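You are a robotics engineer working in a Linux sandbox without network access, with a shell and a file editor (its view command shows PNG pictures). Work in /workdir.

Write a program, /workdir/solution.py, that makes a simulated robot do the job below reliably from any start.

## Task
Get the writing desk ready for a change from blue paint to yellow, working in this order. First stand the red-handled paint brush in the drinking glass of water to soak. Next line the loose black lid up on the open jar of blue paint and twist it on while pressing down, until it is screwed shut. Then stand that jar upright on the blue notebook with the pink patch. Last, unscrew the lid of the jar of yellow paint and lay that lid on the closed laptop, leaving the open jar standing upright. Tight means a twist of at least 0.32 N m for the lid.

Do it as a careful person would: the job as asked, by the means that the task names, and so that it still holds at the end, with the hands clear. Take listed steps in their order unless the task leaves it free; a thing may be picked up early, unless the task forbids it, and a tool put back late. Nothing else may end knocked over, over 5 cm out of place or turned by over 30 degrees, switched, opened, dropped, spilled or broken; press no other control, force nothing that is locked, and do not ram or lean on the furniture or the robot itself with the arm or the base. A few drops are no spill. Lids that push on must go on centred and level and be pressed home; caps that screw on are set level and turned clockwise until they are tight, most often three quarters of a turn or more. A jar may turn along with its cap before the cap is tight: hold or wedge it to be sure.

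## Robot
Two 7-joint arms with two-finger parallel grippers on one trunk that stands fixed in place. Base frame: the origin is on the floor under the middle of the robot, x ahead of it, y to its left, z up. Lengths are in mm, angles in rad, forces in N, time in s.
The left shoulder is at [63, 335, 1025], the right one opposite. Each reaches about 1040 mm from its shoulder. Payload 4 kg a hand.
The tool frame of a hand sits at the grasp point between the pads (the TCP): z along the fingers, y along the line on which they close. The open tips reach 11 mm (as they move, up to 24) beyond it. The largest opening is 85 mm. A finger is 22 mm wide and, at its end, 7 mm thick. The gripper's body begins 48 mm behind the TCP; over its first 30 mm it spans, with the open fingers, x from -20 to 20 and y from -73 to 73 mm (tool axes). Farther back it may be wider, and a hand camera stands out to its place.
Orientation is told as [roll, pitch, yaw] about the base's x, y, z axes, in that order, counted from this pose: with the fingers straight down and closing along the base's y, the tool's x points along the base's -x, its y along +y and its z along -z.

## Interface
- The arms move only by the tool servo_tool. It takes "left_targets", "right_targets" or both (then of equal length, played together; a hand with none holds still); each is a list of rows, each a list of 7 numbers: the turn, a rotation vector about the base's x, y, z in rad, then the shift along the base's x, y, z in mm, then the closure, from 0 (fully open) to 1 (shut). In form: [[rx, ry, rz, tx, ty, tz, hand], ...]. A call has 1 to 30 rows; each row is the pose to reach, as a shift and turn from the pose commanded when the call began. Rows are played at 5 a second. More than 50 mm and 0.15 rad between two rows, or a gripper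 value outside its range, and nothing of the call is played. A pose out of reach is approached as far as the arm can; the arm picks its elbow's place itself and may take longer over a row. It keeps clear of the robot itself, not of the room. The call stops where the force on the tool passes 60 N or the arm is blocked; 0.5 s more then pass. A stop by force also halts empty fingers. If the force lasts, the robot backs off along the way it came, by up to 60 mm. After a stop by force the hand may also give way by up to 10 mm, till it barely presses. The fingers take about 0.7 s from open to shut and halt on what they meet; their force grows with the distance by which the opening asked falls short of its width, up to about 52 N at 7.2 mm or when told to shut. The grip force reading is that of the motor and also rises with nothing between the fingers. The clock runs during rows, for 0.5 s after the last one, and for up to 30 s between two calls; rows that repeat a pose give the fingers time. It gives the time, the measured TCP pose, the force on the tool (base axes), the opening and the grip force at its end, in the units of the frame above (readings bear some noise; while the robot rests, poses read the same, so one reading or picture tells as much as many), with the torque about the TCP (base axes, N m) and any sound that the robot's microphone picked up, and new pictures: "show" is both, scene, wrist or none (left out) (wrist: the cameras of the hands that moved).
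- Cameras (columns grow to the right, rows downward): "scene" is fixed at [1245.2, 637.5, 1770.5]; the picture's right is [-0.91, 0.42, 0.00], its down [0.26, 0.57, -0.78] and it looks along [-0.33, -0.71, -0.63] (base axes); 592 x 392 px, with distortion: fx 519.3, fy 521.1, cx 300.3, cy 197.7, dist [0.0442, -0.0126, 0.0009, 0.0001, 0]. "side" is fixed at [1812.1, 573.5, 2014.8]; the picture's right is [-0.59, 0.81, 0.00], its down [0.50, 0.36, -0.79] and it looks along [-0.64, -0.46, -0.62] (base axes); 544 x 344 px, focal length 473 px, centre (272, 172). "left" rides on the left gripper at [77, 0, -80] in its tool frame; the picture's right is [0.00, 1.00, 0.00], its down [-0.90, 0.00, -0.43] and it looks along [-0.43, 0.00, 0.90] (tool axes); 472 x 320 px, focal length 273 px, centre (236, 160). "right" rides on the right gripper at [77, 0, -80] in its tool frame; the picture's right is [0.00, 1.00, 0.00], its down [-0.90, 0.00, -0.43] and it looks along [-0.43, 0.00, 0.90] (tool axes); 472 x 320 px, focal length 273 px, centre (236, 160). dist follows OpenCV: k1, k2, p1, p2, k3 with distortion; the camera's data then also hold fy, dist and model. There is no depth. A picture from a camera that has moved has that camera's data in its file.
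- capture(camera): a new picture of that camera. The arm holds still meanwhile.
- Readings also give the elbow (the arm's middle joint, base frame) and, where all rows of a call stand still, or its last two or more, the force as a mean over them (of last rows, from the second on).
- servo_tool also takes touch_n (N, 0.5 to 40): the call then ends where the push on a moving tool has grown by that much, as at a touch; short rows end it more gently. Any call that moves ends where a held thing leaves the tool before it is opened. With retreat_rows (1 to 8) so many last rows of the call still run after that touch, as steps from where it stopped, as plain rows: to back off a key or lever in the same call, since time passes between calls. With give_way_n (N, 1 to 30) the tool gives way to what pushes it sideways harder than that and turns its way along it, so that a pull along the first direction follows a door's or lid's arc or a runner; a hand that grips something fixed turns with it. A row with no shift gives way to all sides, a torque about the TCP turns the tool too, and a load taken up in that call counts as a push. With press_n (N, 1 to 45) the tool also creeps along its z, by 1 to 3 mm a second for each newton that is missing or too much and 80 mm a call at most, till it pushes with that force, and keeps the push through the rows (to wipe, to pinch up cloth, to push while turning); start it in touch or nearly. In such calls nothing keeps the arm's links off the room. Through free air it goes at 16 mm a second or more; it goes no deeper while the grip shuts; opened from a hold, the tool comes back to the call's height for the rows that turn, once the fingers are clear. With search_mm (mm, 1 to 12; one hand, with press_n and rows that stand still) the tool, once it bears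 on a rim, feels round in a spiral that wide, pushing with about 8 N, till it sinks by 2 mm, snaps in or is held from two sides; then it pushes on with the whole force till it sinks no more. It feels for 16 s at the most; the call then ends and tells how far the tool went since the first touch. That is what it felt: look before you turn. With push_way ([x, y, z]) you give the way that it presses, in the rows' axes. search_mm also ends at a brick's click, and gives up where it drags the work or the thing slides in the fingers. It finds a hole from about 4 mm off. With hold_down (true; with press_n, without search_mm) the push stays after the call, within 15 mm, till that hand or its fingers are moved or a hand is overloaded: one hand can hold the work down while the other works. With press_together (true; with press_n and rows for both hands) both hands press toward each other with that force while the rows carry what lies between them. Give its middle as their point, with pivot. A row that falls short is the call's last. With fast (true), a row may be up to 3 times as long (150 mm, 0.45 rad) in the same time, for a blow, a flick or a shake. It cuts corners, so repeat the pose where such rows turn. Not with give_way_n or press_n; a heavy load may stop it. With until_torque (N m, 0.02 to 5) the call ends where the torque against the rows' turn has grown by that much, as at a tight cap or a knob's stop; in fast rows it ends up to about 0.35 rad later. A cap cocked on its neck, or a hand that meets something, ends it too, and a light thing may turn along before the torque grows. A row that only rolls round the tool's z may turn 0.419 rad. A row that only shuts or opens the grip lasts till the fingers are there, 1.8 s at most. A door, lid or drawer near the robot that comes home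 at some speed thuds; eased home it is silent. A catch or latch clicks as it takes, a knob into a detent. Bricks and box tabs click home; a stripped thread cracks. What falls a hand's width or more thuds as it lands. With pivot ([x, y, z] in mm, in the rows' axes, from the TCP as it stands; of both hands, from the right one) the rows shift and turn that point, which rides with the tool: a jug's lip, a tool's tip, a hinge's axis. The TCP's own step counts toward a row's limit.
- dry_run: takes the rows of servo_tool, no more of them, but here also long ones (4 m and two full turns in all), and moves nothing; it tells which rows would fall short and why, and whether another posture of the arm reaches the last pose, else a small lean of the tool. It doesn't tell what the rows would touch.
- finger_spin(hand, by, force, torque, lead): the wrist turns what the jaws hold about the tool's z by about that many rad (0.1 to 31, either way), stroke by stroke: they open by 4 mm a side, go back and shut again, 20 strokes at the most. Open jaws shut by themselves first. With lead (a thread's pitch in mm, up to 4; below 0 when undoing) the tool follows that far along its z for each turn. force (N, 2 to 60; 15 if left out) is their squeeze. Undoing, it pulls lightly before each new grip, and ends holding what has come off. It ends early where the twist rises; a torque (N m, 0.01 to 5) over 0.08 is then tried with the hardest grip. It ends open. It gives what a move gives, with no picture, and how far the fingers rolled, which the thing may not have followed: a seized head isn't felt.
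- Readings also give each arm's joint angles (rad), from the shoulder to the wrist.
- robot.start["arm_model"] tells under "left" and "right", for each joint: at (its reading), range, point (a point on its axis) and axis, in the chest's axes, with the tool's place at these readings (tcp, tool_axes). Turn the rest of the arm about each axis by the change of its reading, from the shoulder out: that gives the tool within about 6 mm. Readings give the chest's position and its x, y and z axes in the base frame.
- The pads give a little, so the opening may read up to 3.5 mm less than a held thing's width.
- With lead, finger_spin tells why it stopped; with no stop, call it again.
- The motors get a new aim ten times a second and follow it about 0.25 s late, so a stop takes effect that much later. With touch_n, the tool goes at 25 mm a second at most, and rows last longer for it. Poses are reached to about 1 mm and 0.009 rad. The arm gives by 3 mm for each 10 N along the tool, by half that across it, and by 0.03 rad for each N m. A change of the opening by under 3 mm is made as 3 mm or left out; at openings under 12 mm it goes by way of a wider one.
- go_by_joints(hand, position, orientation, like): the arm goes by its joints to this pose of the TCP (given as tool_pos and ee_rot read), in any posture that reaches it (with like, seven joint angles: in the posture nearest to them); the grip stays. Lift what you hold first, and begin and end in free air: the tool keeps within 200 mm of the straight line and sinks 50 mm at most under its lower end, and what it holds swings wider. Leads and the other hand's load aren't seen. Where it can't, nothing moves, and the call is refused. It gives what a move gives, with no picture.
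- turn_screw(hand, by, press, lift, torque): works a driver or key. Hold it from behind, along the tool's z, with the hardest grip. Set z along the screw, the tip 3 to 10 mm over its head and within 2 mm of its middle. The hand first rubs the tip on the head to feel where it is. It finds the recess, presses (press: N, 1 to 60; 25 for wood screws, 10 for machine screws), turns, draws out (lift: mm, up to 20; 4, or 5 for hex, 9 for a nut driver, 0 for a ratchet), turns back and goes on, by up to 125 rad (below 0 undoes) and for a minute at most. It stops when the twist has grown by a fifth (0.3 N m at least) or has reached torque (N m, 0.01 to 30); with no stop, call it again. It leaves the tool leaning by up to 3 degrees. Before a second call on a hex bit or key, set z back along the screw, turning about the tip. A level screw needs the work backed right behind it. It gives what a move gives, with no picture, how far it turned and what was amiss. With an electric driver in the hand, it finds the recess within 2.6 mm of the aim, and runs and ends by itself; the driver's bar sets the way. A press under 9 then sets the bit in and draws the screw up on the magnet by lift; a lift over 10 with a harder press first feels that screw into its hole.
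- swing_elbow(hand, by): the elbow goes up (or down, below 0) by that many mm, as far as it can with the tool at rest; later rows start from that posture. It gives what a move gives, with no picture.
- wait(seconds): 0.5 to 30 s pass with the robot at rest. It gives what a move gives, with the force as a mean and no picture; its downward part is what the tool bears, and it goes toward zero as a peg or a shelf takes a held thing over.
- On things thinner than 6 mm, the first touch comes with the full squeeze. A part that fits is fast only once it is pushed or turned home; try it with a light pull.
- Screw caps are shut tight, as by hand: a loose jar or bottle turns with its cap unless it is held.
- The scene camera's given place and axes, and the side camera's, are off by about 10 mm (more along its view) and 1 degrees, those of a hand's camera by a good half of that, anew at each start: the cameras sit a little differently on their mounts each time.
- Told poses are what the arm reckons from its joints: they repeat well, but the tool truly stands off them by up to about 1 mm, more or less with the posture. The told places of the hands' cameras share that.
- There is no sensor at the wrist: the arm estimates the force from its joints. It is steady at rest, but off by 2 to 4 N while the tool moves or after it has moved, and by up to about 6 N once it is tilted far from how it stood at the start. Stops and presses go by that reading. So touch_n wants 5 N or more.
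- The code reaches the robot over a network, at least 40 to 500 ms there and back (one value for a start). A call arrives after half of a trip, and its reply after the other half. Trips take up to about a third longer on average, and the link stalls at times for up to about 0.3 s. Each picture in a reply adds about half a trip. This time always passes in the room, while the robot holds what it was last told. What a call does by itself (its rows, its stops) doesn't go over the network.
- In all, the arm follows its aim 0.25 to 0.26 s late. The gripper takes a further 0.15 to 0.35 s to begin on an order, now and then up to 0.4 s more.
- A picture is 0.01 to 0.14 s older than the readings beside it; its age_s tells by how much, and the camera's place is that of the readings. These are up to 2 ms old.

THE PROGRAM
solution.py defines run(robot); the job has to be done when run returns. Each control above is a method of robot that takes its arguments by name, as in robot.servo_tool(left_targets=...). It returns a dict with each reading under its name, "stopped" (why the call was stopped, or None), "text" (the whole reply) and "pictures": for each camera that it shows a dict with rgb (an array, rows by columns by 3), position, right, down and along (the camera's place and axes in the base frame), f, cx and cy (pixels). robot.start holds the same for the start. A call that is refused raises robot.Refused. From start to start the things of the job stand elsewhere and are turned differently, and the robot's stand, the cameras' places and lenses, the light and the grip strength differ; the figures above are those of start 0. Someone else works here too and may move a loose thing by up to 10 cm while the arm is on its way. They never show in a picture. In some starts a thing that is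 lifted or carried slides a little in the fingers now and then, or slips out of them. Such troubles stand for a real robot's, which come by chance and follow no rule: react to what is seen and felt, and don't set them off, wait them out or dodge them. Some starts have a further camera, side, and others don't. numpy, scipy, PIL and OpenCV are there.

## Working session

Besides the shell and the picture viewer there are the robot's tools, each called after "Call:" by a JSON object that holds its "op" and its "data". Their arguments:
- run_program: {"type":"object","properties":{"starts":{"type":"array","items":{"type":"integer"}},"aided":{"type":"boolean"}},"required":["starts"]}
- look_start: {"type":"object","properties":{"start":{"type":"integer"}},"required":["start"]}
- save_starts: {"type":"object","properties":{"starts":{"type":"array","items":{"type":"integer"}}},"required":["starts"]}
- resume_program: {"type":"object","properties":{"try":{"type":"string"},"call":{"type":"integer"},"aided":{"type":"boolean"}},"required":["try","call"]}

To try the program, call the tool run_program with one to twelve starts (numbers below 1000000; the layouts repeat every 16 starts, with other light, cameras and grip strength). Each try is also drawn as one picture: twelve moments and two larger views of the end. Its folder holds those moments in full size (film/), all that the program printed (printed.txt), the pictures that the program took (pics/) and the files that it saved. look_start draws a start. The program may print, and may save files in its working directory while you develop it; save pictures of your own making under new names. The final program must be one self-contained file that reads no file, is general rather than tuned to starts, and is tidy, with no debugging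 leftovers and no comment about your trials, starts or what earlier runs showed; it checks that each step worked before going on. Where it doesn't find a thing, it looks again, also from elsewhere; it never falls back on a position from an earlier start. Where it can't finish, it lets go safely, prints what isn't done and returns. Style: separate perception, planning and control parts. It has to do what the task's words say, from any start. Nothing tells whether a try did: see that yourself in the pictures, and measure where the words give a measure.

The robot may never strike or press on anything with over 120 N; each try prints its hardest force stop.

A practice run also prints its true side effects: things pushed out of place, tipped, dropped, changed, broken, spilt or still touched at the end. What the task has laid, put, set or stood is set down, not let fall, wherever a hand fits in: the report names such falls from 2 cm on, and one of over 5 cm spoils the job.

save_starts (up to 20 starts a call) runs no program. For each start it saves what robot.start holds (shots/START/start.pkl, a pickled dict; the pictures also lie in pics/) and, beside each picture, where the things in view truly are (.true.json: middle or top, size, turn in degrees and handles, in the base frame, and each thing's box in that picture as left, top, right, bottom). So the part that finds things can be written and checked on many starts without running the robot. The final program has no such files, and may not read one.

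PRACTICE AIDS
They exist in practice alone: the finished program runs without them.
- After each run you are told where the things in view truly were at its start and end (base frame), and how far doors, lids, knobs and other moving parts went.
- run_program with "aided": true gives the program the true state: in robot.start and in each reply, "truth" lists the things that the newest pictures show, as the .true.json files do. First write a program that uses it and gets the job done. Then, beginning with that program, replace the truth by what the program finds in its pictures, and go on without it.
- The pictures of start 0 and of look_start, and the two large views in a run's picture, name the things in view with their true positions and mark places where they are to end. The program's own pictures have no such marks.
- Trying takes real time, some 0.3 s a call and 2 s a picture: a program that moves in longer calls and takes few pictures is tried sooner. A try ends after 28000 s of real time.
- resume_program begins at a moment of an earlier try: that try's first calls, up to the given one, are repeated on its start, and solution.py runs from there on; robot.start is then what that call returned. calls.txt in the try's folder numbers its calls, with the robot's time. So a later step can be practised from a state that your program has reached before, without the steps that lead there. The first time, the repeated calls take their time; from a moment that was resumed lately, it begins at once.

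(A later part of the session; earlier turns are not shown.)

```bash
cd /workdir/dev; cat src/p3_planning.py src/p4_control.py
```

```text
# ======================================================================================
# Planning: clearance, grips, routes and the place where a jar is worked on
# ======================================================================================

SHOULDERS = {"left": np.array([63.0, 335.0, 1025.0]), "right": np.array([63.0, -335.0, 1025.0])}
UPPER_ARM, FOREARM, WRIST_TO_TOOL = 420.8, 314.4, 309.3
ARM_SPAN = 270.0, 726.0  # from shoulder to wrist
FULL_STRETCH = UPPER_ARM + FOREARM + 3  # a lift may stretch the arm so far, falling a little short
STEEPEST = 73.5 * DEG  # a steeper upper arm would bring the elbow near the plant that hangs over it
HEADINGS = np.arange(-130, 111, 5) * DEG  # those that the right wrist turns to
AMPLE = 20.0  # more clearance than this makes no difference
STANDOFF = 90.0  # a hand takes its last look from so far behind a grip
JAR_OPENING, LID_OPENING, BRUSH_OPENING, REGRIP_OPENING = 78.0, 66.0, 36.0, 61.0
BRUSH_GRIP, BRUSH_LEAN = 55.0, 15 * DEG  # where it is held, from its middle; how it leans into the glass
BRUSH_HOVER = 140.0  # from so high up it is let down into the glass
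SAG = 21.0  # a load may slide so far down in the fingers before that is felt
CRUISING = {MAT_Z: 773.0, NOTEBOOK_Z: 796.0, LAPTOP_Z: 802.0}  # at these heights a load comes onto each top
CELL, HEIGHTS = 14.0, [*CRUISING.values(), 862.0, 918.0]  # the lattice on which things are carried
BRINKS = 34.0, 24.0, 14.0  # a load passes so near the desk's edge at most; a lid nearer, if there is no other way

BULK = {"lid": (LID_RADIUS, LID_HEIGHT), "glass": (GLASS_RADIUS + 2, GLASS_HEIGHT + 2),  # radius and height
        "blue_jar": (JAR_RADIUS, CAPPED_HEIGHT), "yellow_jar": (JAR_RADIUS, CAPPED_HEIGHT)}

# Low and high corners (along, deep, height) in the desk's frame, with room to spare
DESK_TOP = [(0, 0, 600), (1400, 440, MAT_Z)]
FURNITURE = [[(-5, 235, 700), (255, 440, 810)],  # tray
             [(-10, 260, 700), (120, 440, 1400)],  # lamp's arm
             [(0, 215, 1095), (240, 440, 1400)],  # lamp's head
             [(-400, 412, 700), (1400, 600, 1800)],  # wall, with what hangs on it
             [(-400, 352, 1095), (1400, 600, 1800)],  # shelves
             [(-600, -120, 600), (-120, 600, 1070)],  # window sill and plants
             [(950, 0, 700), (1400, 440, 920)],  # far end of the desk
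             [(370, -590, 400), (870, -395, 950)]]  # chair's back


def wrist_offset(side, poses):
    return poses.backed(WRIST_TO_TOOL).p - SHOULDERS[side]


def reachable(side, poses):
    wrist = wrist_offset(side, poses)
    span = length(wrist)
    bend = np.arccos(np.clip((UPPER_ARM ** 2 + span ** 2 - FOREARM ** 2) / (2 * UPPER_ARM * span), -1, 1))
    return (span > ARM_SPAN[0]) & (span < ARM_SPAN[1]) & (np.arcsin(wrist[..., 2] / span) + bend < STEEPEST)


def rings(middles, radius):
    return (middles[:, None] + radius * level(np.arange(12) * 30 * DEG)).reshape(-1, 3)


@lru_cache(maxsize=None)
def hand_points(opening):
    """Points on the outside of hand and wrist, in the tool's frame."""
    points = [rings(-np.arange(95, 200, 26)[:, None] * UP, 40), rings(-np.arange(230, 370, 33)[:, None] * UP, 50)]
    for low, high in hand_boxes(opening):
        steps = (np.linspace(a, b, 2 + int((b - a) / 24)) for a, b in zip(low, high))
        points.append(np.stack(np.meshgrid(*steps), -1).reshape(-1, 3))
    return np.concatenate(points)


def outline_of(name, foot):
    """Points on the outside of a round thing."""
    radius, height = BULK[name]
    return rings(foot + np.linspace(0, height, 2 + int(height / 30))[:, None] * UP, radius)


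def clouds_in(frame, poses, points):
    """Points that ride with the tool, in a frame's coordinates: by pose, axis and point."""
    maps = np.concatenate([frame.R.T @ poses.R, frame.to_own(poses.p)[..., None]], -1).reshape(-1, 4)
    return (np.float32(maps) @ np.float32(np.c_[points, np.ones(len(points))]).T).reshape(-1, 3, len(points))


def gaps_from(clouds, boxes, rounded):
    """How near each cloud of points comes to some boxes, or to the upright cylinders that fill them."""
    gaps = np.full(len(clouds), 2 * AMPLE)
    spans = (clouds.min(2), clouds.max(2)), (clouds.min(0).T, clouds.max(0).T)
    for low, high in np.float32(boxes):
        near, which = (np.all((most > low - 2 * AMPLE) & (least < high + 2 * AMPLE), -1) for least, most in spans)
        offsets, half = abs(clouds[near].compress(which, 2) - (low + high)[:, None] / 2), (high - low)[:, None] / 2
        if rounded:
            offsets, half = np.stack([np.sqrt(np.square(offsets[:, :2]).sum(1)), offsets[:, 2]], 1), half[1:]
        beyond = offsets - half
        distances = np.sqrt(np.square(beyond.clip(0)).sum(1)) + np.minimum(beyond.max(1), 0)
        gaps[near] = np.minimum(gaps[near], distances.min(1, initial=np.inf))
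    return gaps


class Obstacles:
    """What a hand and its load keep clear of. Tops that things rest on may be come close to."""

    MARGIN, TOP_MARGIN = 5.0, 1.5

    def __init__(self, world, without=(), hand=None):
        self.desk, self.margin = world.desk, self.MARGIN + world.doubt
        desk = Frame(at_height(world.desk.corner, 0), np.stack([world.desk.along, level(world.desk.inward), UP], -1))
        self.tops, self.blocks, posts = [(desk, [DESK_TOP], False)], [(desk, FURNITURE, False)], []
        for slab in (world.notebook, world.laptop):
            if slab is not None:
                half = np.array(slab.size) / 2 + self.MARGIN
                frame = Frame(slab.top, Rotation.from_rotvec(slab.heading * UP).as_matrix())
                self.tops.append((frame, [[(*-half, -30), (*half, 0)]], False))
        for name, (radius, height) in BULK.items():
            foot = getattr(world, name)
            if name not in without and foot is not None:
                posts.append((foot - (radius, radius, 0), foot + (radius, radius, height)))
        if "brush" not in without and world.brush is not None:
            start, size = (140, 16) if world.brush.standing else (0, 8)
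            posts += [(point - size, point + size) for point in world.brush.at(np.arange(start, BRUSH_LENGTH + 1, 20))]
        self.blocks.append((Frame(np.zeros(3), np.eye(3)), posts, True))
        if hand is not None:
            pose, opening = hand
            self.blocks.append((pose, np.r_[hand_boxes(opening), WRIST_BOXES], False))

    def clearance(self, poses, points):
        """The room left round points of the tool's frame at each pose; below 0 is too near."""
        def gaps(solids):
            return np.min([gaps_from(clouds_in(frame, poses, points), *shapes) for frame, *shapes in solids], 0)

        room, above = gaps(self.blocks) - self.margin, gaps(self.tops) - self.TOP_MARGIN
        return np.where(above < 0, np.minimum(above, room), np.minimum(room, AMPLE)).reshape(poses.heading.shape)

    def room(self, side, poses, points):
        """As clearance, with poses out of the arm's reach counted as blocked."""
        room, within = np.full(poses.heading.shape, -np.inf), reachable(side, poses)
        if within.any():
            room[within] = self.clearance(poses[within], points)
        return room

    def approach_room(self, side, grips, opening, standoff=STANDOFF):
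        """The least room of an open hand on its way in to each grip."""
        return np.min([self.room(side, grips.backed(back), hand_points(opening))
                       for back in np.linspace(0, standoff, 4)], 0)


def jar_grip(foot, heading, tilt):
    return Pose(foot + 37 * UP, heading, tilt)


def pinch(foot, heading, tilt, width, rise):
    """The upright through a point runs between the pads near their lowest edge, which is so much above it."""
    pose, across = Pose(foot, heading, tilt), 11 * np.minimum(1, np.asarray(tilt) / (45 * DEG))[..., None]
    rise = rise + (11 - across) * np.sin(pose.tilt)[..., None]
    return pose.shifted(across * pose.R[..., 0] + rise * UP).backed(tip_reach(width))


def lid_grip(foot, heading, tilt):
    return pinch(foot, heading, tilt, 2 * LID_RADIUS, 2.5)


def brush_grip(foot, heading, place=BRUSH_GRIP, turn=0.0, tilt=0.0):
    """A grip so far from the middle of a lying brush. Unless turned, the camera faces the handle's end."""
    spot = foot + np.asarray(place)[..., None] * level(heading)
    return pinch(spot, wrapped(heading + turn), tilt, 2 * BRUSH_RADIUS, 1.2)


def holding_grip(foot, heading):
    """The left hand lies nearly level round a jar, with its camera hanging beyond the desk's edge."""
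    return Pose(foot + 27 * UP - 8 * level(heading), heading + np.pi, -85 * DEG)


def neck_grip(foot, heading, tilt):
    return lid_grip(lid_on(foot), heading, tilt)


def glass_grip(foot, heading, tilt):
    return Pose(foot + 52 * UP, heading, tilt)


@dataclass(frozen=True)
class Handle:
    """A way for the right hand to take a round thing."""
    grip: callable
    opening: float  # on the way in
    width: float
    tilts: tuple  # the least and the most, in degrees


LID_HANDLE = Handle(lid_grip, LID_OPENING, 50.0, (0, 60))
UPRIGHT_LID_HANDLE = replace(LID_HANDLE, tilts=(0, 0))
JAR_HANDLES = Handle(jar_grip, JAR_OPENING, 58.0, (0, 60)), Handle(neck_grip, LID_OPENING, 47.0, (0, 44))
HANDLES = {"lid": [LID_HANDLE], "blue_jar": JAR_HANDLES, "yellow_jar": JAR_HANDLES,
           "glass": [Handle(glass_grip, FULL_OPENING, 72.0, (72, 80))]}


def lid_on(jar):
    """The foot of a lid that is screwed onto this jar."""
    return jar + (CAPPED_HEIGHT - LID_HEIGHT) * UP


def looking_pose(target, heading, tilt, distance):
    """The pose from which a hand's camera has the target in the middle of its picture."""
    pose = Pose(target, heading, tilt)
    return pose.shifted(-pose.R @ (np.array([77.0, 0, -80]) + distance * np.array([-0.43, 0, 0.903])))


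def parking_pose(desk):
    """The left hand waits in front of the desk, and its camera overlooks it."""
    return Pose(desk.point(590, -170, 1030), desk.inward + 158 * DEG, -55 * DEG)


def travel_stops(start, goal, desk):
    """Knots by way of which a hand may travel: the two ends, places beside them, and a scatter between."""
    shifts = np.array([rise * UP + along * desk.along + deep * level(desk.inward) for rise in (0, 45, 120)
                       for along, deep in ((0, 0), (-70, 0), (70, 0), (0, -70), (0, 35), (0, -160))])
    beside = [end.shifted(shifts[1:]).knot for end in (start, goal)]
    random = np.random.default_rng(0)
    shares = random.uniform(-0.3, 1.3, (150, 3)).clip(0, 1)[:, [0, 0, 0, 1, 2]]
    scatter = start.knot + shares * (goal.knot - start.knot) + random.uniform(-130, 130, (150, 5)) * (1, 1, 1, 0, 0)
    return np.vstack([start.knot, goal.knot, *beside, scatter])


def leg_costs(knots, desk, load):
    """Rates the legs between all knots by their lengths. A load is best kept low and well over the desk."""
    runs = knots[None] - knots[:, None]
    lengths = 30 + length(runs * (1, 1, 1, 150, 150))
    if load is None:
        return lengths
    clouds = pose_at(knots[:, None] + np.array([0.15, 0.5, 0.85])[:, None, None, None] * runs).to_base(load[::6])
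    inside = np.minimum(*desk.coordinates(clouds)).min(-1)
    risks = (clouds[..., 2].mean(-1) - MAT_Z).clip(0) * (0.01 + 0.15 * ramp(inside, 90, -40))
    return lengths * (1 + risks.mean(0))


def cheapest_way(costs, free):
    """The cheapest chain of free legs from node 0 to node 1, or None. Legs are checked only as needed."""
    costs, free = costs.copy(), lru_cache(maxsize=None)(free)
    for _ in range(600):
        previous, way = dijkstra(costs, indices=0, return_predecessors=True)[1], [1]
        while previous[way[0]] >= 0:
            way.insert(0, previous[way[0]])
        blocked = [leg for leg in zip(way, way[1:]) if not free(*sorted(leg))]
        if not blocked:
            return way if way[0] == 0 else None
        for a, b in blocked:
            costs[a, b] = costs[b, a] = 0
    return None


def plan_travel(side, start, goal, obstacles, points, load=None):
    """Waypoints of a short way, roomier away from its ends. Hand and load are points in the tool's frame."""
    def room_at(poses):
        parts = [(poses, points)] if load is None else [(poses, np.r_[points, load]), (poses.shifted(-SAG * UP), load)]
        return np.stack([obstacles.clearance(*part) for part in parts], -1)

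    def fit(poses):
        needed = np.min([np.minimum(room + growth * length(poses.p - end)[:, None], most) for end, room in ends], 0)
        within = reachable(side, poses) | (length(poses.p - start.p) < 25)
        return within & np.all(room_at(poses) >= needed - 0.5, -1)

    ends, stops = [(end.p, room_at(end)) for end in (start, goal)], travel_stops(start, goal, obstacles.desk)
    for growth, most in ((0.1, AMPLE), (0.05, 8.0), (0.0, 0.0))[load is not None:]:
        knots = np.r_[stops[:2], stops[2:][fit(pose_at(stops[2:]))][:80]]
        way = cheapest_way(leg_costs(knots, obstacles.desk, load),
                           lambda a, b: fit(sampled(pose_at(knots[[a, b]]), 12, 0.08)).all())
        if way:
            return pose_at(knots[way[1:]])
    raise Trouble(f"there is no free way for the {side} hand")


def free_grips(handle, foot, obstacles):
    """A few free grips, from upright to slanting, that are roomy and easy on the wrist."""
    grips = []
    for least in range(handle.tilts[0], handle.tilts[1] + 1, 12):
        tilts = np.arange(least, min(least + 8, handle.tilts[1]) + 1, 4) * DEG
        poses = handle.grip(foot, *np.meshgrid(HEADINGS, tilts))
        room = obstacles.approach_room("right", poses, handle.opening)
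        merit = np.where(room >= 0, room - 0.04 * abs(poses.heading / DEG + 10) - 0.1 * poses.tilt / DEG, -np.inf)
        if room.max() >= 0:
            grips.append(poses[peak(merit)])
    return grips


@dataclass
class Carry:
    """How a round thing is taken, and the waypoints of the hand."""
    name: str
    handle: Handle
    grip: Pose
    route: list = None


def plan_carry(world, name, cost_of, obstacles, grip=None):
    """A low way for a round thing to a good place, so that it would not fall far if it slipped.

    cost_of(feet) rates the places, inf where one will not do. The grip is chosen unless the thing
    is held already. Gives a Carry, or None.
    """
    foot = getattr(world, name)
    along, deep = world.desk.coordinates(foot)
    choices = [Carry(name, handle, pose) for handle in HANDLES[name]
               for pose in ([grip] if grip else free_grips(handle, foot, obstacles))]
    for brink in BRINKS if name == "lid" else BRINKS[:1]:
        cells = steps_through(along, 35, 900, CELL), steps_through(deep, brink, 400, CELL)
        feet = world.desk.point(*np.meshgrid(*cells, indexing="ij"))
        feet[..., 2] = world.surface(feet)
        costs = cost_of(feet)
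        for height, choice in itertools.product(np.unique(np.maximum(HEIGHTS, foot[2] + 8)), choices):
            carry = np.isfinite(costs).any() and search_lattice(choice, foot, obstacles, feet, costs, height)
< truncated lines 301-357 >
...nks = np.concatenate(starts), np.concatenate(ends)
    graph = sparse.csr_matrix((np.concatenate(weights), links), (room.size, room.size))
    distances, previous = dijkstra(graph, False, index[tuple(origin)], return_predecessors=True)
    return distances.reshape(room.shape), previous


def slab_costs(slab, feet):
    """Rates places on a slab: well inside its outline, and the nearer to its middle the better."""
    return np.where(slab.inset(feet) >= 42, 12 * np.maximum(0, 80 - slab.inset(feet)), np.inf)


def parking_costs(world, feet):
    """Rates places on the notebook for a lid that is in the way; the hand needs room at the brush."""
    clear = apart(feet[..., None, :], brush_points(world.brush)).min(-1) > 75
    return np.where(clear & (world.notebook.inset(feet) > 32), -2 * world.notebook.inset(feet), np.inf)


@dataclass
class Station:
    """How a jar is worked on where it stands: the left hand's grip, the right hand's tilt and sweep."""
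    hold: Pose
    tilt: float
    sweep: tuple  # the lowest and the highest heading

    @property
    def span(self):
        return self.sweep[1] - self.sweep[0]


def plan_station(world, name, tilts):
    """The station with the first of the tilts that leaves a useful sweep; None if there is none."""
    jar = getattr(world, name)
    holds = holding_grip(jar, world.desk.inward + np.array([0, -12, 12, -24, 24]) * DEG)
    room = Obstacles(world, [name]).approach_room("left", holds, JAR_OPENING)
    if room.max() < 0:
        return None
    hold = holds[np.argmax(np.minimum(room, 6))]
    holder = hold, 2 * JAR_RADIUS
    if name not in world.capped and not free_grips(UPRIGHT_LID_HANDLE, world.lid, Obstacles(world, ["lid"], holder)):
        return None
    obstacles = Obstacles(world, [name], holder)
    for tilt in tilts:
        runs, count = ndimage.label(obstacles.approach_room("right", neck_grip(jar, HEADINGS, tilt), LID_OPENING) >= 1)
        if count:
            run = HEADINGS[runs == 1 + np.argmax(np.bincount(runs)[1:])]
            run = np.sort(run[np.argsort(abs(run + 10 * DEG))[:25]])
            if run[-1] - run[0] > 38 * DEG:
                return Station(hold, tilt, (run[0], run[-1]))
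    return None


def station_costs(world, name, tilts, feet):
    """Rates places near the front edge by the sweep that the right hand would have there."""
    along, deep = world.desk.coordinates(feet)
    costs = np.full(along.shape, np.inf)
    for cell in zip(*np.nonzero((deep > 58) & (deep < 88) & (along > 250) & (along < 650))):
        foreseen = replace(world, **{name: feet[cell]})
        if plan_station(foreseen, name, tilts):
            sure = plan_station(replace(foreseen, doubt=3.0), name, tilts)
            costs[cell] = 2 * (120 - sure.span / DEG) if sure else 400
    return costs


def glass_costs(world, name, feet):
    """Rates places close to the glass's own by the room that they leave for the hand at a jar."""
    jar = getattr(world, name)
    hand = jar + 50 * unit(at_height(SHOULDERS["right"] - jar, 0))
    return np.where((apart(feet, world.glass) < 43) & (feet[..., 2] == MAT_Z), -20 * apart(feet, hand), np.inf)


def tilt_for_laptop(world):
    """The least tilt of a grip on the lid with which the right hand reaches onto the laptop."""
    feet = world.desk.grid((300, 900), (34, 400), 8, LAPTOP_Z)
    feet = feet[world.laptop.inset(feet) > 52]
    headings = heading_of(feet - SHOULDERS["right"])
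    tilts = np.arange(0, 61, 6) * DEG
    return min((tilt for tilt in tilts if reachable("right", lid_grip(feet, headings, tilt)).any()), default=tilts[-1])


def regrip_costs(world, feet):
    """Rates places on the mat where the lid can be taken anew, with a grip that reaches the laptop."""
    grips = lid_grip(feet, heading_of(feet - SHOULDERS["right"]), tilt_for_laptop(world))
    room = Obstacles(world, ["lid"]).approach_room("right", grips, LID_OPENING)
    along, deep = world.desk.coordinates(feet)
    free = (room >= 8) & (along > 270) & (deep > 70) & (world.laptop.inset(feet) < -55)
    return np.where(free, -0.5 * world.laptop.inset(feet), np.inf)


def brush_points(brush):
    return brush.at(np.linspace(0, BRUSH_LENGTH, 25))


def brush_room(obstacles, grips):
    """The room of the open hand on its way in to each grip; none where the wrist does not turn so far."""
    turnable = (grips.heading >= HEADINGS[0]) & (grips.heading <= HEADINGS[-1])
    return np.where(turnable, obstacles.approach_room("right", grips, BRUSH_OPENING), -np.inf)


def gripped_brush(brush, place, turn):
    """A lying brush once the closing fingers have swung it into line."""
    heading = brush.heading + wrapped(2 * turn) / 2
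    return brush_at(brush.foot + place * (level(brush.heading) - level(heading)), heading)


def plan_brush_fetch(world, obstacles):
    """For a brush that lies awkwardly: a grip (place, turn, tilt), and the pose that lays it on the notebook."""
    brush, notebook = world.brush, world.notebook
    places, turns, tilts = np.meshgrid(np.arange(-60, 61, 20), np.add.outer([0, 180], np.arange(-45, 46, 15)) * DEG,
                                       np.arange(0, 56, 5) * DEG)
    room = brush_room(obstacles, brush_grip(brush.foot, brush.heading, places, turns, tilts))
    merit = np.where(room >= 0, room - 0.1 * abs(places) - 0.2 * (abs(wrapped(2 * turns)) + tilts) / DEG, -np.inf)
    feet = notebook.top + square_grid(60, 20).reshape(-1, 1, 3)
    feet, headings = feet[notebook.inset(feet[:, 0]) > 40], HEADINGS[3:-3:2]
    handy = brush_room(obstacles, brush_grip(feet, headings)) - 5
    for choice in np.argsort(-merit, None)[:min(np.sum(room >= 0), 60)]:
        place, turn, tilt = places.flat[choice], turns.flat[choice], tilts.flat[choice]
        grip = brush_grip(brush.foot, brush.heading, place, turn, tilt)
        points = grip.to_own(brush_points(gripped_brush(brush, place, turn)))
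        landings = brush_grip(feet, headings, place, turn - wrapped(2 * turn) / 2, tilt)
        free = np.min([handy, brush_room(obstacles, landings), obstacles.clearance(landings, points)], 0)
        if free.max() >= 0 and obstacles.clearance(grip.shifted(15 * UP), points) >= 0:
            ease = np.minimum(free, 12) + 0.05 * notebook.inset(feet) - 0.04 * abs(landings.heading / DEG + 20)
            return (place, turn, tilt), landings[peak(np.where(free >= 0, ease, -np.inf))]
    raise Trouble("the brush lies out of reach")


def soaking_pose(glass, heading, held):
    """The hand's pose with the tip of the brush (given in the tool's frame) just over the glass's floor."""
    tip = glass + (GLASS_FLOOR + 3) * UP - 5 * level(heading)
    pose = Pose(tip, heading, np.pi / 2 - BRUSH_LEAN - np.arctan2(-held.axis[2], held.axis[0]))
    return pose.shifted(-pose.R @ held.tip)


def plan_lean(world, held, obstacles):
    """The heading toward which the brush is to lean in the glass: away from the work to come."""
    headings = np.arange(-70, 61, 5) * DEG
    poses = soaking_pose(world.glass, headings, held)
    points = np.r_[hand_points(BRUSH_OPENING), brush_points(held)]
    room = np.min([obstacles.room("right", poses.shifted(share * BRUSH_HOVER * UP), points) for share in (0, 0.5, 1)]
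                  + [obstacles.approach_room("right", poses, BRUSH_OPENING)], 0)
    ends = world.glass + 90 * level(headings)
    away = sum(np.minimum(apart(ends, jar), 200) for jar in (world.blue_jar, world.yellow_jar))
    merit = np.where(room >= 0, 5 * room + away + 0.5 * np.minimum(world.desk.coordinates(ends)[1], 280), -np.inf)
    if not np.isfinite(merit.max()):
        raise Trouble("there is no room for the hand at the glass")
    return headings[np.argmax(merit - 0.2 * abs(headings / DEG + 10))]


# ======================================================================================
# Control: moving, gripping, feeling and looking
# ======================================================================================

FINGERS_DOWN = np.diag([-1.0, 1.0, -1.0])  # the tool's axes at zero roll, pitch and yaw
MOST_ROWS = 30
FAST, SLOW, CREEP = 35.0, 12.0, 1.5  # mm a row


class Rig:
    """The robot with its two arms and its latest readings."""

    def __init__(self, robot):
        self.robot, self.readings = robot, dict(robot.start)
        self.left, self.right = Arm(self, "left", 135 * DEG), Arm(self, "right", -30 * DEG)

    def call(self, control, **arguments):
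        try:
            reply = getattr(self.robot, control)(**arguments)
        except self.robot.Refused as refusal:
            raise Trouble(f"{control} was refused: {refusal}") from refusal
        self.readings.update(reply)
        return reply

    def other(self, arm):
        return self.right if arm is self.left else self.left

    def view(self, arm, picture):
        """A picture of this arm's camera, without what the hands hide."""
        other = self.other(arm)
        boxes = corners_of(hand_boxes(arm.opening)[:FINGER_BOXES])
        others = corners_of(np.r_[hand_boxes(other.opening), WRIST_BOXES])
        return View(picture, [*arm.pose.to_base(boxes), *other.pose.to_base(others)], arm.calibration)


class Arm:
    def __init__(self, rig, side, middle_heading):
        self.rig, self.side, self.middle_heading = rig, side, middle_heading
        self.closure, self.calibration = 0.0, None

    def read(self, name):
        return np.array(self.rig.readings[f"{self.side}_{name}"], float)

    @property
    def opening(self):
        return float(self.read("grip_width"))

    @property
    def frame(self):
        return Frame(self.read("tool_pos"), Rotation.from_euler("xyz", self.read("ee_rot")).as_matrix() @ FINGERS_DOWN)

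    @property
    def pose(self):
        frame = self.frame
        heading = self.middle_heading + wrapped(heading_of(frame.R[:, 1]) + np.pi / 2 - self.middle_heading)
        return Pose(frame.p, heading, np.arctan2(frame.R[2, 0], -frame.R[2, 2]))

    @property
    def wound(self):
        """Whether shoulder or wrist has gone over into its mirrored posture, with little travel left."""
        joints = self.read("joint angles")
        return joints[[1, 5]].min() < 0 or abs(joints[[0, 4]]).max() > 1.5

    def look(self):
        return self.rig.view(self, self.rig.call("capture", camera=self.side)["pictures"][self.side])

    def rows(self, poses):
        here = self.frame
        turns = Rotation.from_matrix(poses.R @ here.R.T).as_rotvec()
        return np.c_[turns, poses.p - here.p, np.full(len(turns), self.closure)].tolist()

    def play(self, rows, **options):
        """Gives the reason for which the rows were stopped, or None."""
        return self.rig.call("servo_tool", **{f"{self.side}_targets": rows}, **options)["stopped"]

    def follow(self, route, step, turn=0.12, **options):
        """Go along the waypoints. Gives the reason of a stop, or None."""
        poses = sampled([self.pose, *route], step, turn)
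        for first in range(0, len(poses.p), MOST_ROWS):
            stop = self.play(self.rows(poses[first:first + MOST_ROWS]), **options)
            if stop:
                return stop
        return None

    def move(self, *route, step=SLOW, within=4.0, **options):
        """Go along the waypoints and end within so many mm of the last one."""
        goal = route[-1]
        for waypoints in (route, [goal], [goal]):
            stop = self.follow(waypoints, step, **options)
            if stop:
                raise Trouble(f"the {self.side} hand was {stop}")
            miss = max(length(self.frame.p - goal.p), 60 * length(self.frame.R - goal.R).max())
            if miss < within:
                return
            if length(self.read("ft_force")) > 15:
                break
        if miss > 4.0:
            raise Trouble(f"the {self.side} hand fell {miss:.0f} mm short")

    def bring(self, *route):
        """Take a load along the waypoints, a short way at a time. Tells whether it stayed put in the fingers."""
        width, poses = self.opening, sampled([self.pose, *route], SLOW, 0.1)
        for first in range(0, len(poses.p), 4):
            part = poses[first:first + 4]
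            if self.play(self.rows(part)) or abs(self.opening - width) > 2 or length(self.frame.p - part.p[-1]) > 6:
                return False
        return True

    def approach(self, grip):
        """Go in to a grip along the fingers, so slowly that they would not strike anything hard."""
        self.move(grip.backed(STANDOFF - 15), grip, step=5.0, within=1.5, touch_n=12)

    def jump(self, pose, like):
        """Go by joints, into the posture nearest to the given angles."""
        angles = Rotation.from_matrix(pose.R @ FINGERS_DOWN).as_euler("xyz").tolist()
        stop = self.rig.call("go_by_joints", hand=self.side, position=pose.p.tolist(), orientation=angles,
                             like=like)["stopped"]
        if stop:
            raise Trouble(f"the {self.side} hand was {stop}")
        self.move(pose)

    def open_to(self, opening):
        self.closure = 1 - opening / FULL_OPENING
        self.play([[0.0] * 6 + [self.closure]] * 2)

    def grasp(self, width, tolerance=3.5):
        """Shut the fingers on something of this width."""
        self.open_to(0.0)
        if abs(self.opening - width) > tolerance:
            raise Trouble(f"the {self.side} hand grips {self.opening:.0f} mm instead of {width:.0f}")

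    @property
    def holding(self):
        return self.closure == 1 and self.opening > 2.5

    def creep(self, rise, **options):
        """Go slowly up or down. Tells whether something stopped the hand on the way."""
        held, count = self.holding, min(MOST_ROWS, 1 + int(abs(rise) / CREEP))
        rows = [[0.0] * 5 + [z, self.closure] for z in np.linspace(0, rise, count + 1)[1:].tolist()]
        stop = self.play(rows, **options)
        if held and not self.holding:
            raise Trouble(f"the {self.side} hand lost what it held")
        return stop is not None

    def touch_down(self, height):
        """Go down until the hand bears on something. Gives how far over the expected height that is.

        A stretched arm feels little of a force, so the last steps go by whether the hand still follows.
        """
        self.creep(height + 3 - self.pose.p[2], touch_n=6)
        aim = self.pose.p[2]
        while self.pose.p[2] - aim < 1.3:
            if aim < height - 22:
                raise Trouble(f"the {self.side} hand felt nothing where it expected to")
            aim = min(aim, self.pose.p[2]) - 1
            self.creep(-1.0)
        self.creep(1.5)
        return self.pose.p[2] - height

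    def twist(self, axis, angle, **options):
        """Turn about the vertical through a point, following a thread. Tells whether it was stopped."""
        turns = np.linspace(0, angle, 1 + min(MOST_ROWS, int(np.ceil(abs(angle) / 0.08))))[1:]
        poses = self.pose.turned(turns, axis).shifted(THREAD_PITCH * turns[:, None] / (2 * np.pi) * UP)
        return self.play(self.rows(poses), **options) is not None
```

```bash
cd /workdir/dev; cat src/p5_skills.py
```

```text
HUB = Pose([520.0, -355.0, 1030.0], -30 * DEG)  # where the right hand is free to turn
HUB_POSTURE = [0.35, 0.4, 0.6, 1.45, -0.2, 1.35, -2.85]  # on coming there first, with the elbow clear of the plant
STRAIGHT_WRIST = Pose([749.0, -225.0, 1102.0], 9 * DEG, 51 * DEG)  # where its wrist flips over in little room
RIGHT_POSTURE = [0.15, 0.4, 0.0, 1.55, 0.0, 0.3, 0.0]  # at that place, with shoulder and wrist unwound
LEFT_POSTURE = [0.8, 1.0, 0.3, 1.8, 0.0, -1.0, 2.5]  # with the elbow inward, high over the chair
VANTAGES = (  # the place looked at (along, deep), the hand's heading and tilt, the camera's distance
    [(110, 80, 30, 0, 400), (200, 50, -75, 45, 400), (350, 170, -45, 45, 420), (390, 180, 25, 22, 400),
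     (520, 170, 10, 35, 410), (720, 220, 15, 52, 480)],
    [(660, 110, 45, 42, 440), (560, 260, -15, 55, 500), (430, 80, -30, 25, 410), (380, 240, -30, 30, 380),
     (140, 80, -90, 35, 380), (110, 140, 60, 0, 400)])
SEATING_OFFSETS = np.array([(0, 0), (2.5, 0), (-2.5, 0), (0, 2), (0, -2), (6, 0), (-6, 0)])  # along the tool's x and y
SNUG, TIGHT = 0.45, 0.85  # N m as read; the reading is coarse, so the aim lies well over the 0.32 asked
GRAZE = 1.4  # the closing tips go so much lower, to graze the top, or they might ride over the thin brush
NUDGE = 0.02  # the lid is tightened by so much at a time
PULL = 24.0  # a lid that rises so far under a light pull is not on its thread


@dataclass
class Load:
    """What the right hand carries: its name, and its foot and outline in the tool's frame."""
    name: str
    foot: np.ndarray
    points: np.ndarray
    origin: Pose  # the grip with which it was taken
    off_jar: bool = False


class Hands:
    """What the two hands can do together, and what they know of the desk."""

    def __init__(self, robot):
        self.rig = Rig(robot)
        self.left, self.right = self.rig.left, self.rig.right
        self.world, self.load = World(), None
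        self.overview = None  # what the parked left hand saw as the last survey began
        self.hold = None  # the left hand's pose at the jar that it steadies

    def obstacles(self, arm, *without):
        other = self.rig.other(arm)
        return Obstacles(self.world, without, (other.pose, other.opening))

    def travel(self, arm, goal, within=4.0):
        points = hand_points(round(arm.opening))
        if arm is self.right and self.load:
            obstacles = self.obstacles(arm, self.load.name)
            arm.move(*plan_travel(arm.side, arm.pose, goal, obstacles, points, self.load.points), step=SLOW, turn=0.07)
        else:
            arm.move(*plan_travel(arm.side, arm.pose, goal, self.obstacles(arm), points), step=FAST, within=within)

    def get_ready(self):
        """Find the desk, bring both arms into their postures and calibrate the left camera."""
        views = [self.rig.view(arm, self.rig.robot.start["pictures"][arm.side]) for arm in (self.left, self.right)]
        self.right.jump(Pose(HUB.p, -180 * DEG), HUB_POSTURE)
        for heading in (-180, -105, -30):
            self.right.move(Pose(HUB.p, heading * DEG), step=FAST)
            if self.world.desk is None:
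                views.append(self.right.look())
                self.world.desk = find_desk(views)
        if self.world.desk is None:
            raise Trouble("the desk is not to be seen")
        park, views = parking_pose(self.world.desk), []
        self.left.jump(park, LEFT_POSTURE)
        for along, rise, turn, tilt in ((-90, 30, 25, 10), (0, 70, 5, 20), (70, 20, -10, 5), (0, 0, 0, 0)):
            self.left.move(Pose(park.p + along * self.world.desk.along + rise * UP, park.heading + turn * DEG,
                                park.tilt + tilt * DEG), step=FAST)
            views.append(self.left.look())
        self.left.calibration = calibrate(views, self.left.frame)

    def stand_back(self):
        """Bring both hands away from the desk, and their arms into their usual postures."""
        self.travel(self.right, HUB)
        park = parking_pose(self.world.desk)
        if length(self.left.pose.p - park.p) > 30:
            self.travel(self.left, park)
            self.left.jump(park, LEFT_POSTURE)
        if self.right.wound:
            self.travel(self.right, STRAIGHT_WRIST, within=40.0)
            if self.right.wound:
                self.right.jump(STRAIGHT_WRIST, RIGHT_POSTURE)
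            self.travel(self.right, HUB)

    def survey(self, wanted):
        """Look the desk over, from further places if one of the wanted things does not show."""
        self.right.open_to(FULL_OPENING)
        self.stand_back()
        self.overview, views = self.left.look(), []
        for vantages in VANTAGES:
            for along, deep, heading, tilt, distance in vantages:
                vantage = looking_pose(self.world.desk.point(along, deep), heading * DEG, tilt * DEG, distance)
                self.travel(self.right, vantage)
                views.append(self.right.look())
            if self.right.calibration is None:
                self.right.calibration = calibrate(views, self.right.frame)
                views = [View(view.picture, view.blockers, self.right.calibration) for view in views]
                self.world.desk = find_desk(views) or self.world.desk
            world = find_things(views, self.world)
            missing = [name for name in wanted(world) if getattr(world, name) is None]
            if not missing:
                self.world = world
                return
        raise Trouble("there is no sign of the " + " and the ".join(missing).replace("_", " "))

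    def look_again(self, name):
        """Make sure that a round thing is still in its place, and measure that from nearby."""
        foot = find_again([self.right.look()], self.world, name)
        if foot is None:
            raise Trouble(f"the {name.replace('_', ' ')} is no longer where it was")
        shift = foot - getattr(self.world, name)
        setattr(self.world, name, foot)
        return shift

    def take(self, name, handle, grip):
        """Take hold of a round thing with the right hand."""
        self.right.open_to(handle.opening)
        self.travel(self.right, grip.backed(STANDOFF))
        grip = grip.shifted(self.look_again(name))
        self.right.approach(grip)
        self.right.grasp(handle.width)
        self.take_up(name, getattr(self.world, name), grip)
        self.right.move(grip.shifted((CRUISING[MAT_Z] - MAT_Z) * UP))

    def take_up(self, name, foot, origin, off_jar=False):
        """Note that the right hand now holds a round thing."""
        hand = self.right.frame
        self.load = Load(name, hand.to_own(foot), hand.to_own(outline_of(name, foot)), origin, off_jar)

    def release(self, opening):
        """Open the right hand and draw it back."""
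        self.right.open_to(opening)
        self.load = None
        self.right.move(self.right.pose.backed(STANDOFF))

    def carry(self, name, cost_of):
        """Set a round thing down at a place that cost_of rates well. Tells whether there was one."""
        if self.load:
            setattr(self.world, name, self.right.frame.to_base(self.load.foot))
        carry = plan_carry(self.world, name, cost_of, self.obstacles(self.right, name), self.load and self.right.pose)
        if carry is None:
            return False
        if not self.load:
            self.take(name, carry.handle, carry.grip)
        lifted = self.right.pose.shifted((carry.route[0].p[2] - self.right.pose.p[2]) * UP)
        arrived = self.right.bring(lifted, *carry.route[1:])
        foot = self.right.frame.to_base(self.load.foot)
        setattr(self.world, name, at_height(foot, self.world.surface(foot)))
        if self.right.holding:
            self.right.touch_down(self.right.pose.p[2] - foot[2] + self.world.surface(foot))
        self.release(carry.handle.opening)
        if not arrived:
            raise Trouble(f"the {name.replace('_', ' ')} has slipped or was held up on the way")
        return True

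    def hold_jar(self, name, station):
        """Steady a jar with the left hand, under the eye of the right one, and measure where it then is."""
        self.left.open_to(JAR_OPENING)
        self.travel(self.left, station.hold.backed(STANDOFF))
        self.right.open_to(LID_OPENING)
        grip = neck_grip(getattr(self.world, name), np.mean(station.sweep), station.tilt)
        self.travel(self.right, grip.backed(STANDOFF))
        self.hold = station.hold.shifted(self.look_again(name))
        self.left.move(self.hold.backed(STANDOFF - 15), self.hold, within=2.0)
        self.left.grasp(JAR_HANDLES[0].width)
        self.look_again(name)

    def free_jar(self):
        """Open the left hand and draw it back, if it is at a jar."""
        if self.left.closure == 1:
            self.left.open_to(JAR_OPENING)
        if self.left.pose.p[2] < MAT_Z + 60 and self.world.desk.coordinates(self.left.pose.p)[1] > 10:
            self.left.move(self.left.pose.backed(STANDOFF))

    def screw_stroke(self, jar, angle, **options):
        """Turn the lid clockwise while pressing it down. Gives the angle turned, and whether it was stopped."""
        start = self.right.pose.heading
        stopped = self.right.twist(jar, -angle, press_n=10, push_way=(-UP).tolist(), **options)
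        if not self.right.holding:
            raise Trouble("the lid has left the fingers")
        return start - self.right.pose.heading, stopped

    def tighten(self, jar, most):
        """Nudge the lid on, and read its twist at rest. Gives the angle turned, and whether it is tight."""
        turned = 0.0
        for _ in range(int(most / NUDGE)):
            turned += self.screw_stroke(jar, NUDGE)[0]
            if self.right.read("ft_torque")[2] > TIGHT:
                return turned, True
        return turned, False

    def lid_holds(self):
        """Pull lightly at the lid. If it holds, let go of it and stand the jar, which has risen with it, back down."""
        holds = self.right.creep(PULL, touch_n=8)
        if holds:
            self.right.open_to(REGRIP_OPENING)
            self.left.move(self.hold, within=1.5)
        return holds

    def seat_lid(self, jar, station):
        """Set the held lid on a jar and turn it until a pull shows its thread to have caught. Gives the angle turned.

        Its height alone does not tell, since it may have slid in the fingers.
        """
        seated = neck_grip(jar, station.sweep[1], station.tilt).shifted(3 * UP)
        self.travel(self.right, seated.shifted(27 * UP))
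        for aside in SEATING_OFFSETS:
            self.right.move(seated.shifted(seated.R[:, :2] @ aside + 18 * UP), within=1.5)
            if self.right.touch_down(seated.p[2]) > 3 or aside.any():
                self.right.play([[0.0] * 6 + [1.0]] * 2, press_n=10, search_mm=6)
            sunk = seated.p[2] - self.right.pose.p[2]
            turned, _ = self.screw_stroke(jar, station.span, until_torque=SNUG)
            self.right.creep(9)
            if self.lid_holds():
                return turned
            if sunk > 4:
                raise Trouble("the lid has slid up in the fingers")
        raise Trouble("the lid does not catch on the jar's thread")

    def regrip_lid(self, jar, heading, tilt, rise):
        """Take the lid on a jar anew, at another heading."""
        self.right.open_to(REGRIP_OPENING)
        self.right.follow([self.right.pose.shifted(5 * UP)], SLOW)
        self.right.move(*neck_grip(jar, np.linspace(self.right.pose.heading, heading, 7)[1:], tilt).shifted(rise * UP),
                        within=2.0)
        self.right.grasp(LID_HANDLE.width)

    def screw_on(self, jar, station, turned):
        """Go on turning the lid clockwise until it is tight."""
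        snug = False
        while turned < 3 * np.pi:
            self.regrip_lid(jar, station.sweep[1], station.tilt, 1.0)
            if snug:
                angle, stopped = self.tighten(jar, min(station.span, 0.6))
            else:
                angle, stopped = self.screw_stroke(jar, station.span, until_torque=SNUG)
            turned += angle
            if stopped and snug and turned < 0.5 * np.pi:
                raise Trouble("the lid is stuck askew on the jar")
            if stopped and snug:
                return
            snug = stopped
        raise Trouble("the lid turns without getting tight")

    def unscrew(self, jar, station):
        """Turn the lid counterclockwise until a light pull lifts it off."""
        grip, turned = neck_grip(jar, station.sweep[0], station.tilt), 0.0
        self.travel(self.right, grip.backed(STANDOFF))
        self.right.approach(grip)
        self.right.grasp(LID_HANDLE.width)
        while 0 < turned < 1.4 * np.pi or self.lid_holds():
            if turned > 5 * np.pi:
                raise Trouble("the lid does not come off")
            self.regrip_lid(jar, station.sweep[0], station.tilt, min(3.0, THREAD_PITCH * turned / (2 * np.pi)))
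            self.right.twist(jar, station.span, until_torque=2.0)
            turned += max(self.right.pose.heading - station.sweep[0], 0.2)
            grip = self.right.pose
        self.take_up("lid", lid_on(jar) + (self.right.pose.p[2] - grip.p[2] + 3) * UP, grip, off_jar=True)

    def take_brush(self, place=BRUSH_GRIP, turn=0.0, tilt=0.0):
        """Pick the lying brush up. Gives it in the tool's frame."""
        brush = self.world.brush
        self.right.open_to(BRUSH_OPENING)
        self.travel(self.right, brush_grip(brush.foot, brush.heading, place, turn, tilt).backed(STANDOFF))
        brush = find_brush_again([self.right.look()], brush)
        if brush is None:
            raise Trouble("the brush is no longer where it was")
        grip = brush_grip(brush.foot, brush.heading, place, turn, tilt).shifted(-GRAZE * UP)
        self.right.approach(grip)
        self.right.grasp(7.0, 4.5)
        self.world.brush = gripped_brush(brush, place, turn)
        held = self.world.brush.mapped(grip.to_own)
        self.load = Load("brush", held.tip, brush_points(held), grip)
        self.right.move(grip.shifted(25 * UP))
        return held

    def fetch_brush(self):
        """Lay a brush that has come to lie awkwardly back on the notebook."""
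        how, landing = plan_brush_fetch(self.world, self.obstacles(self.right, "brush"))
        self.take_brush(*how)
        self.travel(self.right, landing.shifted(25 * UP))
        self.right.touch_down(landing.p[2])
        self.release(BRUSH_OPENING)

    def watch_glass(self):
        """Make sure with the left camera that the glass has stayed in place since the survey."""
        view = self.left.look()
        if glass_change(self.overview, view, self.world.glass) > 0.12:
            raise Trouble("the glass is no longer where it was")
        return view

    def stand_brush(self, lean, held):
        """Let the held brush down into the glass, and let go of it there."""
        glass = self.world.glass
        self.travel(self.right, soaking_pose(glass, max(lean, -15 * DEG), held).shifted(BRUSH_HOVER * UP))
        held = find_held_brush(self.overview, self.watch_glass(), self.right.frame, held)
        if held is None:
            raise Trouble("the brush is not to be seen in the hand")
        goal = soaking_pose(glass, lean, held)
        self.right.move(goal.shifted(BRUSH_HOVER * UP))
        try:
            if self.right.follow([goal], 5.0, touch_n=7) and self.right.pose.p[2] > goal.p[2] + 30:
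                raise Trouble("the brush does not go into the glass")
            self.watch_glass()
        except Trouble:
            self.right.move(goal.shifted(BRUSH_HOVER * UP))
            raise
        self.world.brush = held.mapped(self.right.frame.to_base)
        self.release(BRUSH_OPENING)

    def let_go(self):
        """Set down what the right hand carries and draw both hands clear."""
        if self.load and self.right.holding and self.load.off_jar:
            self.free_jar()
            self.carry("lid", lambda feet: regrip_costs(self.world, feet))
        if self.load and self.right.holding:
            origin = self.load.origin
            if apart(self.right.pose.p, origin.p) > 8:
                self.travel(self.right, origin.shifted(30 * UP))
            self.right.touch_down(origin.p[2])
        if self.right.pose.p[2] < MAT_Z + 200:
            opening = self.right.opening
            self.release(min(FULL_OPENING, opening + 16) if self.right.holding else max(opening, 20))
        self.load = None
        self.free_jar()
```

```bash
cd /workdir/dev; cat src/p6_job.py; cat build.sh; diff final_v5.py final_v6.py; ls; sed -n 1,110p src/p1_geometry.py
```

```text
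# ======================================================================================
# The job
# ======================================================================================

class Job:
    ROUNDS = 16  # of looking and acting; five or six do when all goes well

    def __init__(self, robot):
        self.hands = Hands(robot)
        self.lid_tight = self.lid_laid = self.glass_shifted = False
        self.steps = [("stand the brush in the glass", self.brush_soaks, self.soak_brush),
                      ("screw the lid onto the blue jar", lambda: self.lid_tight, self.close_blue_jar),
                      ("stand the blue jar on the notebook", self.jar_on_notebook, self.shelve_blue_jar),
                      ("lay the yellow jar's lid on the laptop", self.yellow_jar_open, self.open_yellow_jar)]

    @property
    def world(self):
        return self.hands.world

    def brush_soaks(self):
        return self.world.brush is not None and self.world.brush.standing

    def jar_on_notebook(self):
        return self.lid_tight and self.world.notebook.inset(self.world.blue_jar) > JAR_RADIUS

    def yellow_jar_open(self):
        """A lid that was felt to land on the laptop counts as there unless it shows elsewhere."""
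        world = self.world
        return (self.lid_tight and "yellow_jar" not in world.capped
                and (self.lid_laid if world.lid is None else world.laptop.inset(world.lid) > 0))

    def wanted(self, world):
        """The things that have to show on the desk."""
        jar = "yellow_jar" if self.lid_tight else "blue_jar"
        loose = ["lid"] if jar not in world.capped and not self.lid_laid else []
        return ["notebook", "laptop", "brush", "glass", "blue_jar", "yellow_jar", *loose]

    def find_station(self, name, tilts):
        """Make room, as far as needed, for both hands to work on a jar."""
        def fetched():
            return plan_station(self.world, name, tilts) or (
                self.hands.carry(name, lambda feet: station_costs(self.world, name, tilts, feet))
                and plan_station(self.world, name, tilts))

        station = fetched()
        if not station and self.world.lid is not None and self.world.notebook.inset(self.world.lid) < 0:
            station = self.hands.carry("lid", lambda feet: parking_costs(self.world, feet)) and fetched()
        if not station and not self.brush_soaks() and not self.glass_shifted:
            self.glass_shifted = self.hands.carry("glass", lambda feet: glass_costs(self.world, name, feet))
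            station = self.glass_shifted and fetched()
        if not station:
            raise Trouble(f"there is no room to work on the {name.replace('_', ' ')}")
        return station

    def soak_brush(self):
        """The blue jar is made accessible first, since the standing brush may bar the way to it."""
        hands, brush = self.hands, self.world.brush
        grip = brush_grip(brush.foot, brush.heading)
        if brush_room(hands.obstacles(hands.right, "brush"), grip) < 0:
            hands.fetch_brush()
        elif not self.lid_tight and not plan_station(self.world, "blue_jar", [0.0]):
            self.find_station("blue_jar", [0.0])
        else:
            lean = plan_lean(self.world, brush.mapped(grip.to_own), hands.obstacles(hands.right, "brush", "glass"))
            hands.stand_brush(lean, hands.take_brush())

    def close_blue_jar(self):
        hands, station = self.hands, self.find_station("blue_jar", [0.0])
        hands.hold_jar("blue_jar", station)
        jar = self.world.blue_jar
        if "blue_jar" in self.world.capped:
            hands.unscrew(jar, station)
        else:
            grips = free_grips(UPRIGHT_LID_HANDLE, self.world.lid, hands.obstacles(hands.right, "lid"))
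            if not grips:
                raise Trouble("there is no room to take the lid")
            hands.take("lid", LID_HANDLE, grips[0])
        turned = hands.seat_lid(jar, station)
        hands.load, self.world.lid, self.world.capped = None, None, self.world.capped | {"blue_jar"}
        hands.screw_on(jar, station, turned)
        self.lid_tight = True
        hands.release(LID_OPENING)
        hands.free_jar()

    def shelve_blue_jar(self):
        if not self.hands.carry("blue_jar", lambda feet: slab_costs(self.world.notebook, feet)):
            raise Trouble("there is no way for the blue jar to the notebook")

    def open_yellow_jar(self):
        hands = self.hands
        if "yellow_jar" in self.world.capped:
            enough = tilt_for_laptop(self.world)
            tilts = sorted(np.arange(0, 37, 6) * DEG, key=lambda tilt: (tilt < enough, tilt))
            station = self.find_station("yellow_jar", tilts)
            hands.hold_jar("yellow_jar", station)
            hands.unscrew(self.world.yellow_jar, station)
            self.world.capped -= {"yellow_jar"}
            hands.free_jar()

        def lay_lid():
            return hands.carry("lid", lambda feet: slab_costs(self.world.laptop, feet))

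        if not (lay_lid() or hands.carry("lid", lambda feet: regrip_costs(self.world, feet)) and lay_lid()):
            raise Trouble("there is no way for the lid to the laptop")
        self.lid_laid = True

    def undone(self):
        return [(words, action) for words, done, action in self.steps if not done()]

    def give_up(self, trouble):
        print(f"Stopping: {trouble}.")
        try:
            self.hands.let_go()
        except Trouble as further:
            print(f"The hands are not clear: {further}.")
        print("Not done: " + "; ".join(words for words, _ in self.undone()) + ".")

    def look_round(self):
        """Survey the desk; once more if something is missing, since it may have been on the move."""
        try:
            self.hands.survey(self.wanted)
        except Trouble as trouble:
            print(f"While looking the desk over: {trouble}.")
            self.hands.let_go()
            self.hands.survey(self.wanted)

    def work(self):
        """Look the desk over and do the first step that is not done, until none is left."""
        self.hands.get_ready()
        for _ in range(self.ROUNDS):
            self.look_round()
            if not self.undone():
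                return
            words, action = self.undone()[0]
            try:
                action()
            except Trouble as trouble:
                print(f"While trying to {words}: {trouble}.")
                self.hands.let_go()
        raise Trouble("too many attempts have failed")


def run(robot):
    job = Job(robot)
    try:
        job.work()
        print("All steps are done.")
    except Trouble as trouble:
        job.give_up(trouble)
#!/bin/bash
# build.sh [extra files...] -> solution.py ; with no args: final build
cd /workdir/dev; cat src/p*.py "$@" > /workdir/solution.py; python3 -m py_compile /workdir/solution.py && wc -l /workdir/solution.py
1371a1372
> HUB_POSTURE = [0.35, 0.4, 0.6, 1.45, -0.2, 1.35, -2.85]  # on coming there first, with the elbow clear of the plant
1421a1423
>         self.right.jump(Pose(HUB.p, -180 * DEG), HUB_POSTURE)
X.pkl
_sol.py
build.sh
cases.py
common.py
ds.py
e1.py
e2.py
e3.py
e4.py
e5.py
e6.py
e7.py
ed.py
errs.py
explib.py
final_v1.py
final_v2.py
final_v3.py
final_v4.py
final_v5.py
final_v6.py
fk.py
he.py
held.pkl
ik.py
lay.py
lib.py
lv.py
mock.py
old_cases.pkl
ov.py
pn.py
sh.py
src
t1.py
t10.py
t11.py
t12.py
t13.py
t14.py
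t15.py
t16.py
t17.py
t18.py
t19.py
t2.py
t20.py
t21.py
t22.py
t23.py
t24.py
t25.py
t26.py
t27.py
t28.py
t29.py
t3.py
t30.py
t31.py
t32.py
t33.py
t34.py
t4.py
t40.py
t41.py
t42.py
t43.py
t5.py
t6.py
t7.py
t8.py
t9.py
tr.sh
trace.py
vant.py
x1.py
x2.py
x3.py
x4.py
x5.py
x6.py
x7.py
"""Change a writing desk over from blue paint to yellow.

The right hand fetches, sets down and twists; the left hand steadies a jar near the desk's
front edge and lends its camera. The parts below are: geometry, perception, planning, control
and the job itself. Lengths are in mm and angles in rad, in the robot's base frame.
"""
import copy
import itertools
from dataclasses import dataclass, replace
from functools import cached_property, lru_cache

import cv2
import numpy as np
from scipy import ndimage, optimize, sparse
from scipy.sparse.csgraph import dijkstra
from scipy.spatial.transform import Rotation

# ======================================================================================
# Geometry: sizes of the things, poses and the desk's frame
# ======================================================================================

DEG = np.pi / 180
UP = np.array([0.0, 0.0, 1.0])

DESK_Z, MAT_Z, NOTEBOOK_Z, LAPTOP_Z = 760.0, 761.0, 772.0, 778.0  # heights of the tops
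NOTEBOOK_SIZE, LAPTOP_SIZE = (200.0, 170.0), (310.0, 220.0)
LID_RADIUS, LID_HEIGHT, THREAD_PITCH = 25.5, 14.3, 4.0
JAR_RADIUS, CAPPED_HEIGHT = 30.0, 72.0
GLASS_RADIUS, GLASS_HEIGHT, GLASS_FLOOR = 42.0, 125.0, 9.0
BRUSH_LENGTH, BRUSH_RADIUS = 240.0, 4.2
FULL_OPENING = 85.0


class Trouble(Exception):
    """A step did not go as planned and has to be looked at afresh."""


def unit(vector):
    return vector / np.linalg.norm(vector, axis=-1, keepdims=True)


def length(vector):
    return np.linalg.norm(vector, axis=-1)


def level(heading):
    """The horizontal unit vector(s) of the given heading(s)."""
    heading = np.asarray(heading, float)
    return np.stack([np.cos(heading), np.sin(heading), np.zeros_like(heading)], -1)


def heading_of(vector):
    return np.arctan2(vector[..., 1], vector[..., 0])


def wrapped(angle):
    return (angle + np.pi) % (2 * np.pi) - np.pi


def at_height(point, z):
    point = np.array(point, float)
    point[..., 2] = z
    return point


def apart(a, b):
    """Horizontal distance."""
    return length((a - b)[..., :2])


class Frame:
    """One frame, or an array of them: origin p and axes R (as columns)."""

    def __init__(self, p, R):
        self.p, self.R = np.asarray(p, float), R

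    def to_base(self, points):
        return points @ np.swapaxes(self.R, -1, -2) + (self.p[..., None, :] if self.p.ndim > 1 else self.p)

    def to_own(self, points):
        return (points - self.p) @ self.R


class Pose(Frame):
    """Tool poses: the camera's side faces a heading, and the fingers tilt from straight down toward it."""

    def __init__(self, p, heading, tilt=0.0):
        shape = np.broadcast_shapes(np.shape(p)[:-1], np.shape(heading), np.shape(tilt))
        self.heading, self.tilt = np.broadcast_to(heading, shape), np.broadcast_to(tilt, shape)
        ahead, cos, sin = level(self.heading), np.cos(self.tilt)[..., None], np.sin(self.tilt)[..., None]
        x, z = cos * ahead + sin * UP, sin * ahead - cos * UP
        super().__init__(np.broadcast_to(p, shape + (3,)), np.stack([x, np.cross(z, x), z], -1))

    def __getitem__(self, index):
        return Pose(self.p[index], self.heading[index], self.tilt[index])

    @property
    def knot(self):
        """Place, heading and tilt as five numbers."""
        return np.concatenate([self.p, self.heading[..., None], self.tilt[..., None]], -1)

    def shifted(self, shift):
        return Pose(self.p + shift, self.heading, self.tilt)

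    def backed(self, distance):
        """Drawn back along the fingers."""
        return self.shifted(-np.asarray(distance)[..., None] * self.R[..., 2])

    def turned(self, angle, pivot):
        """Turned about the vertical through the pivot."""
```

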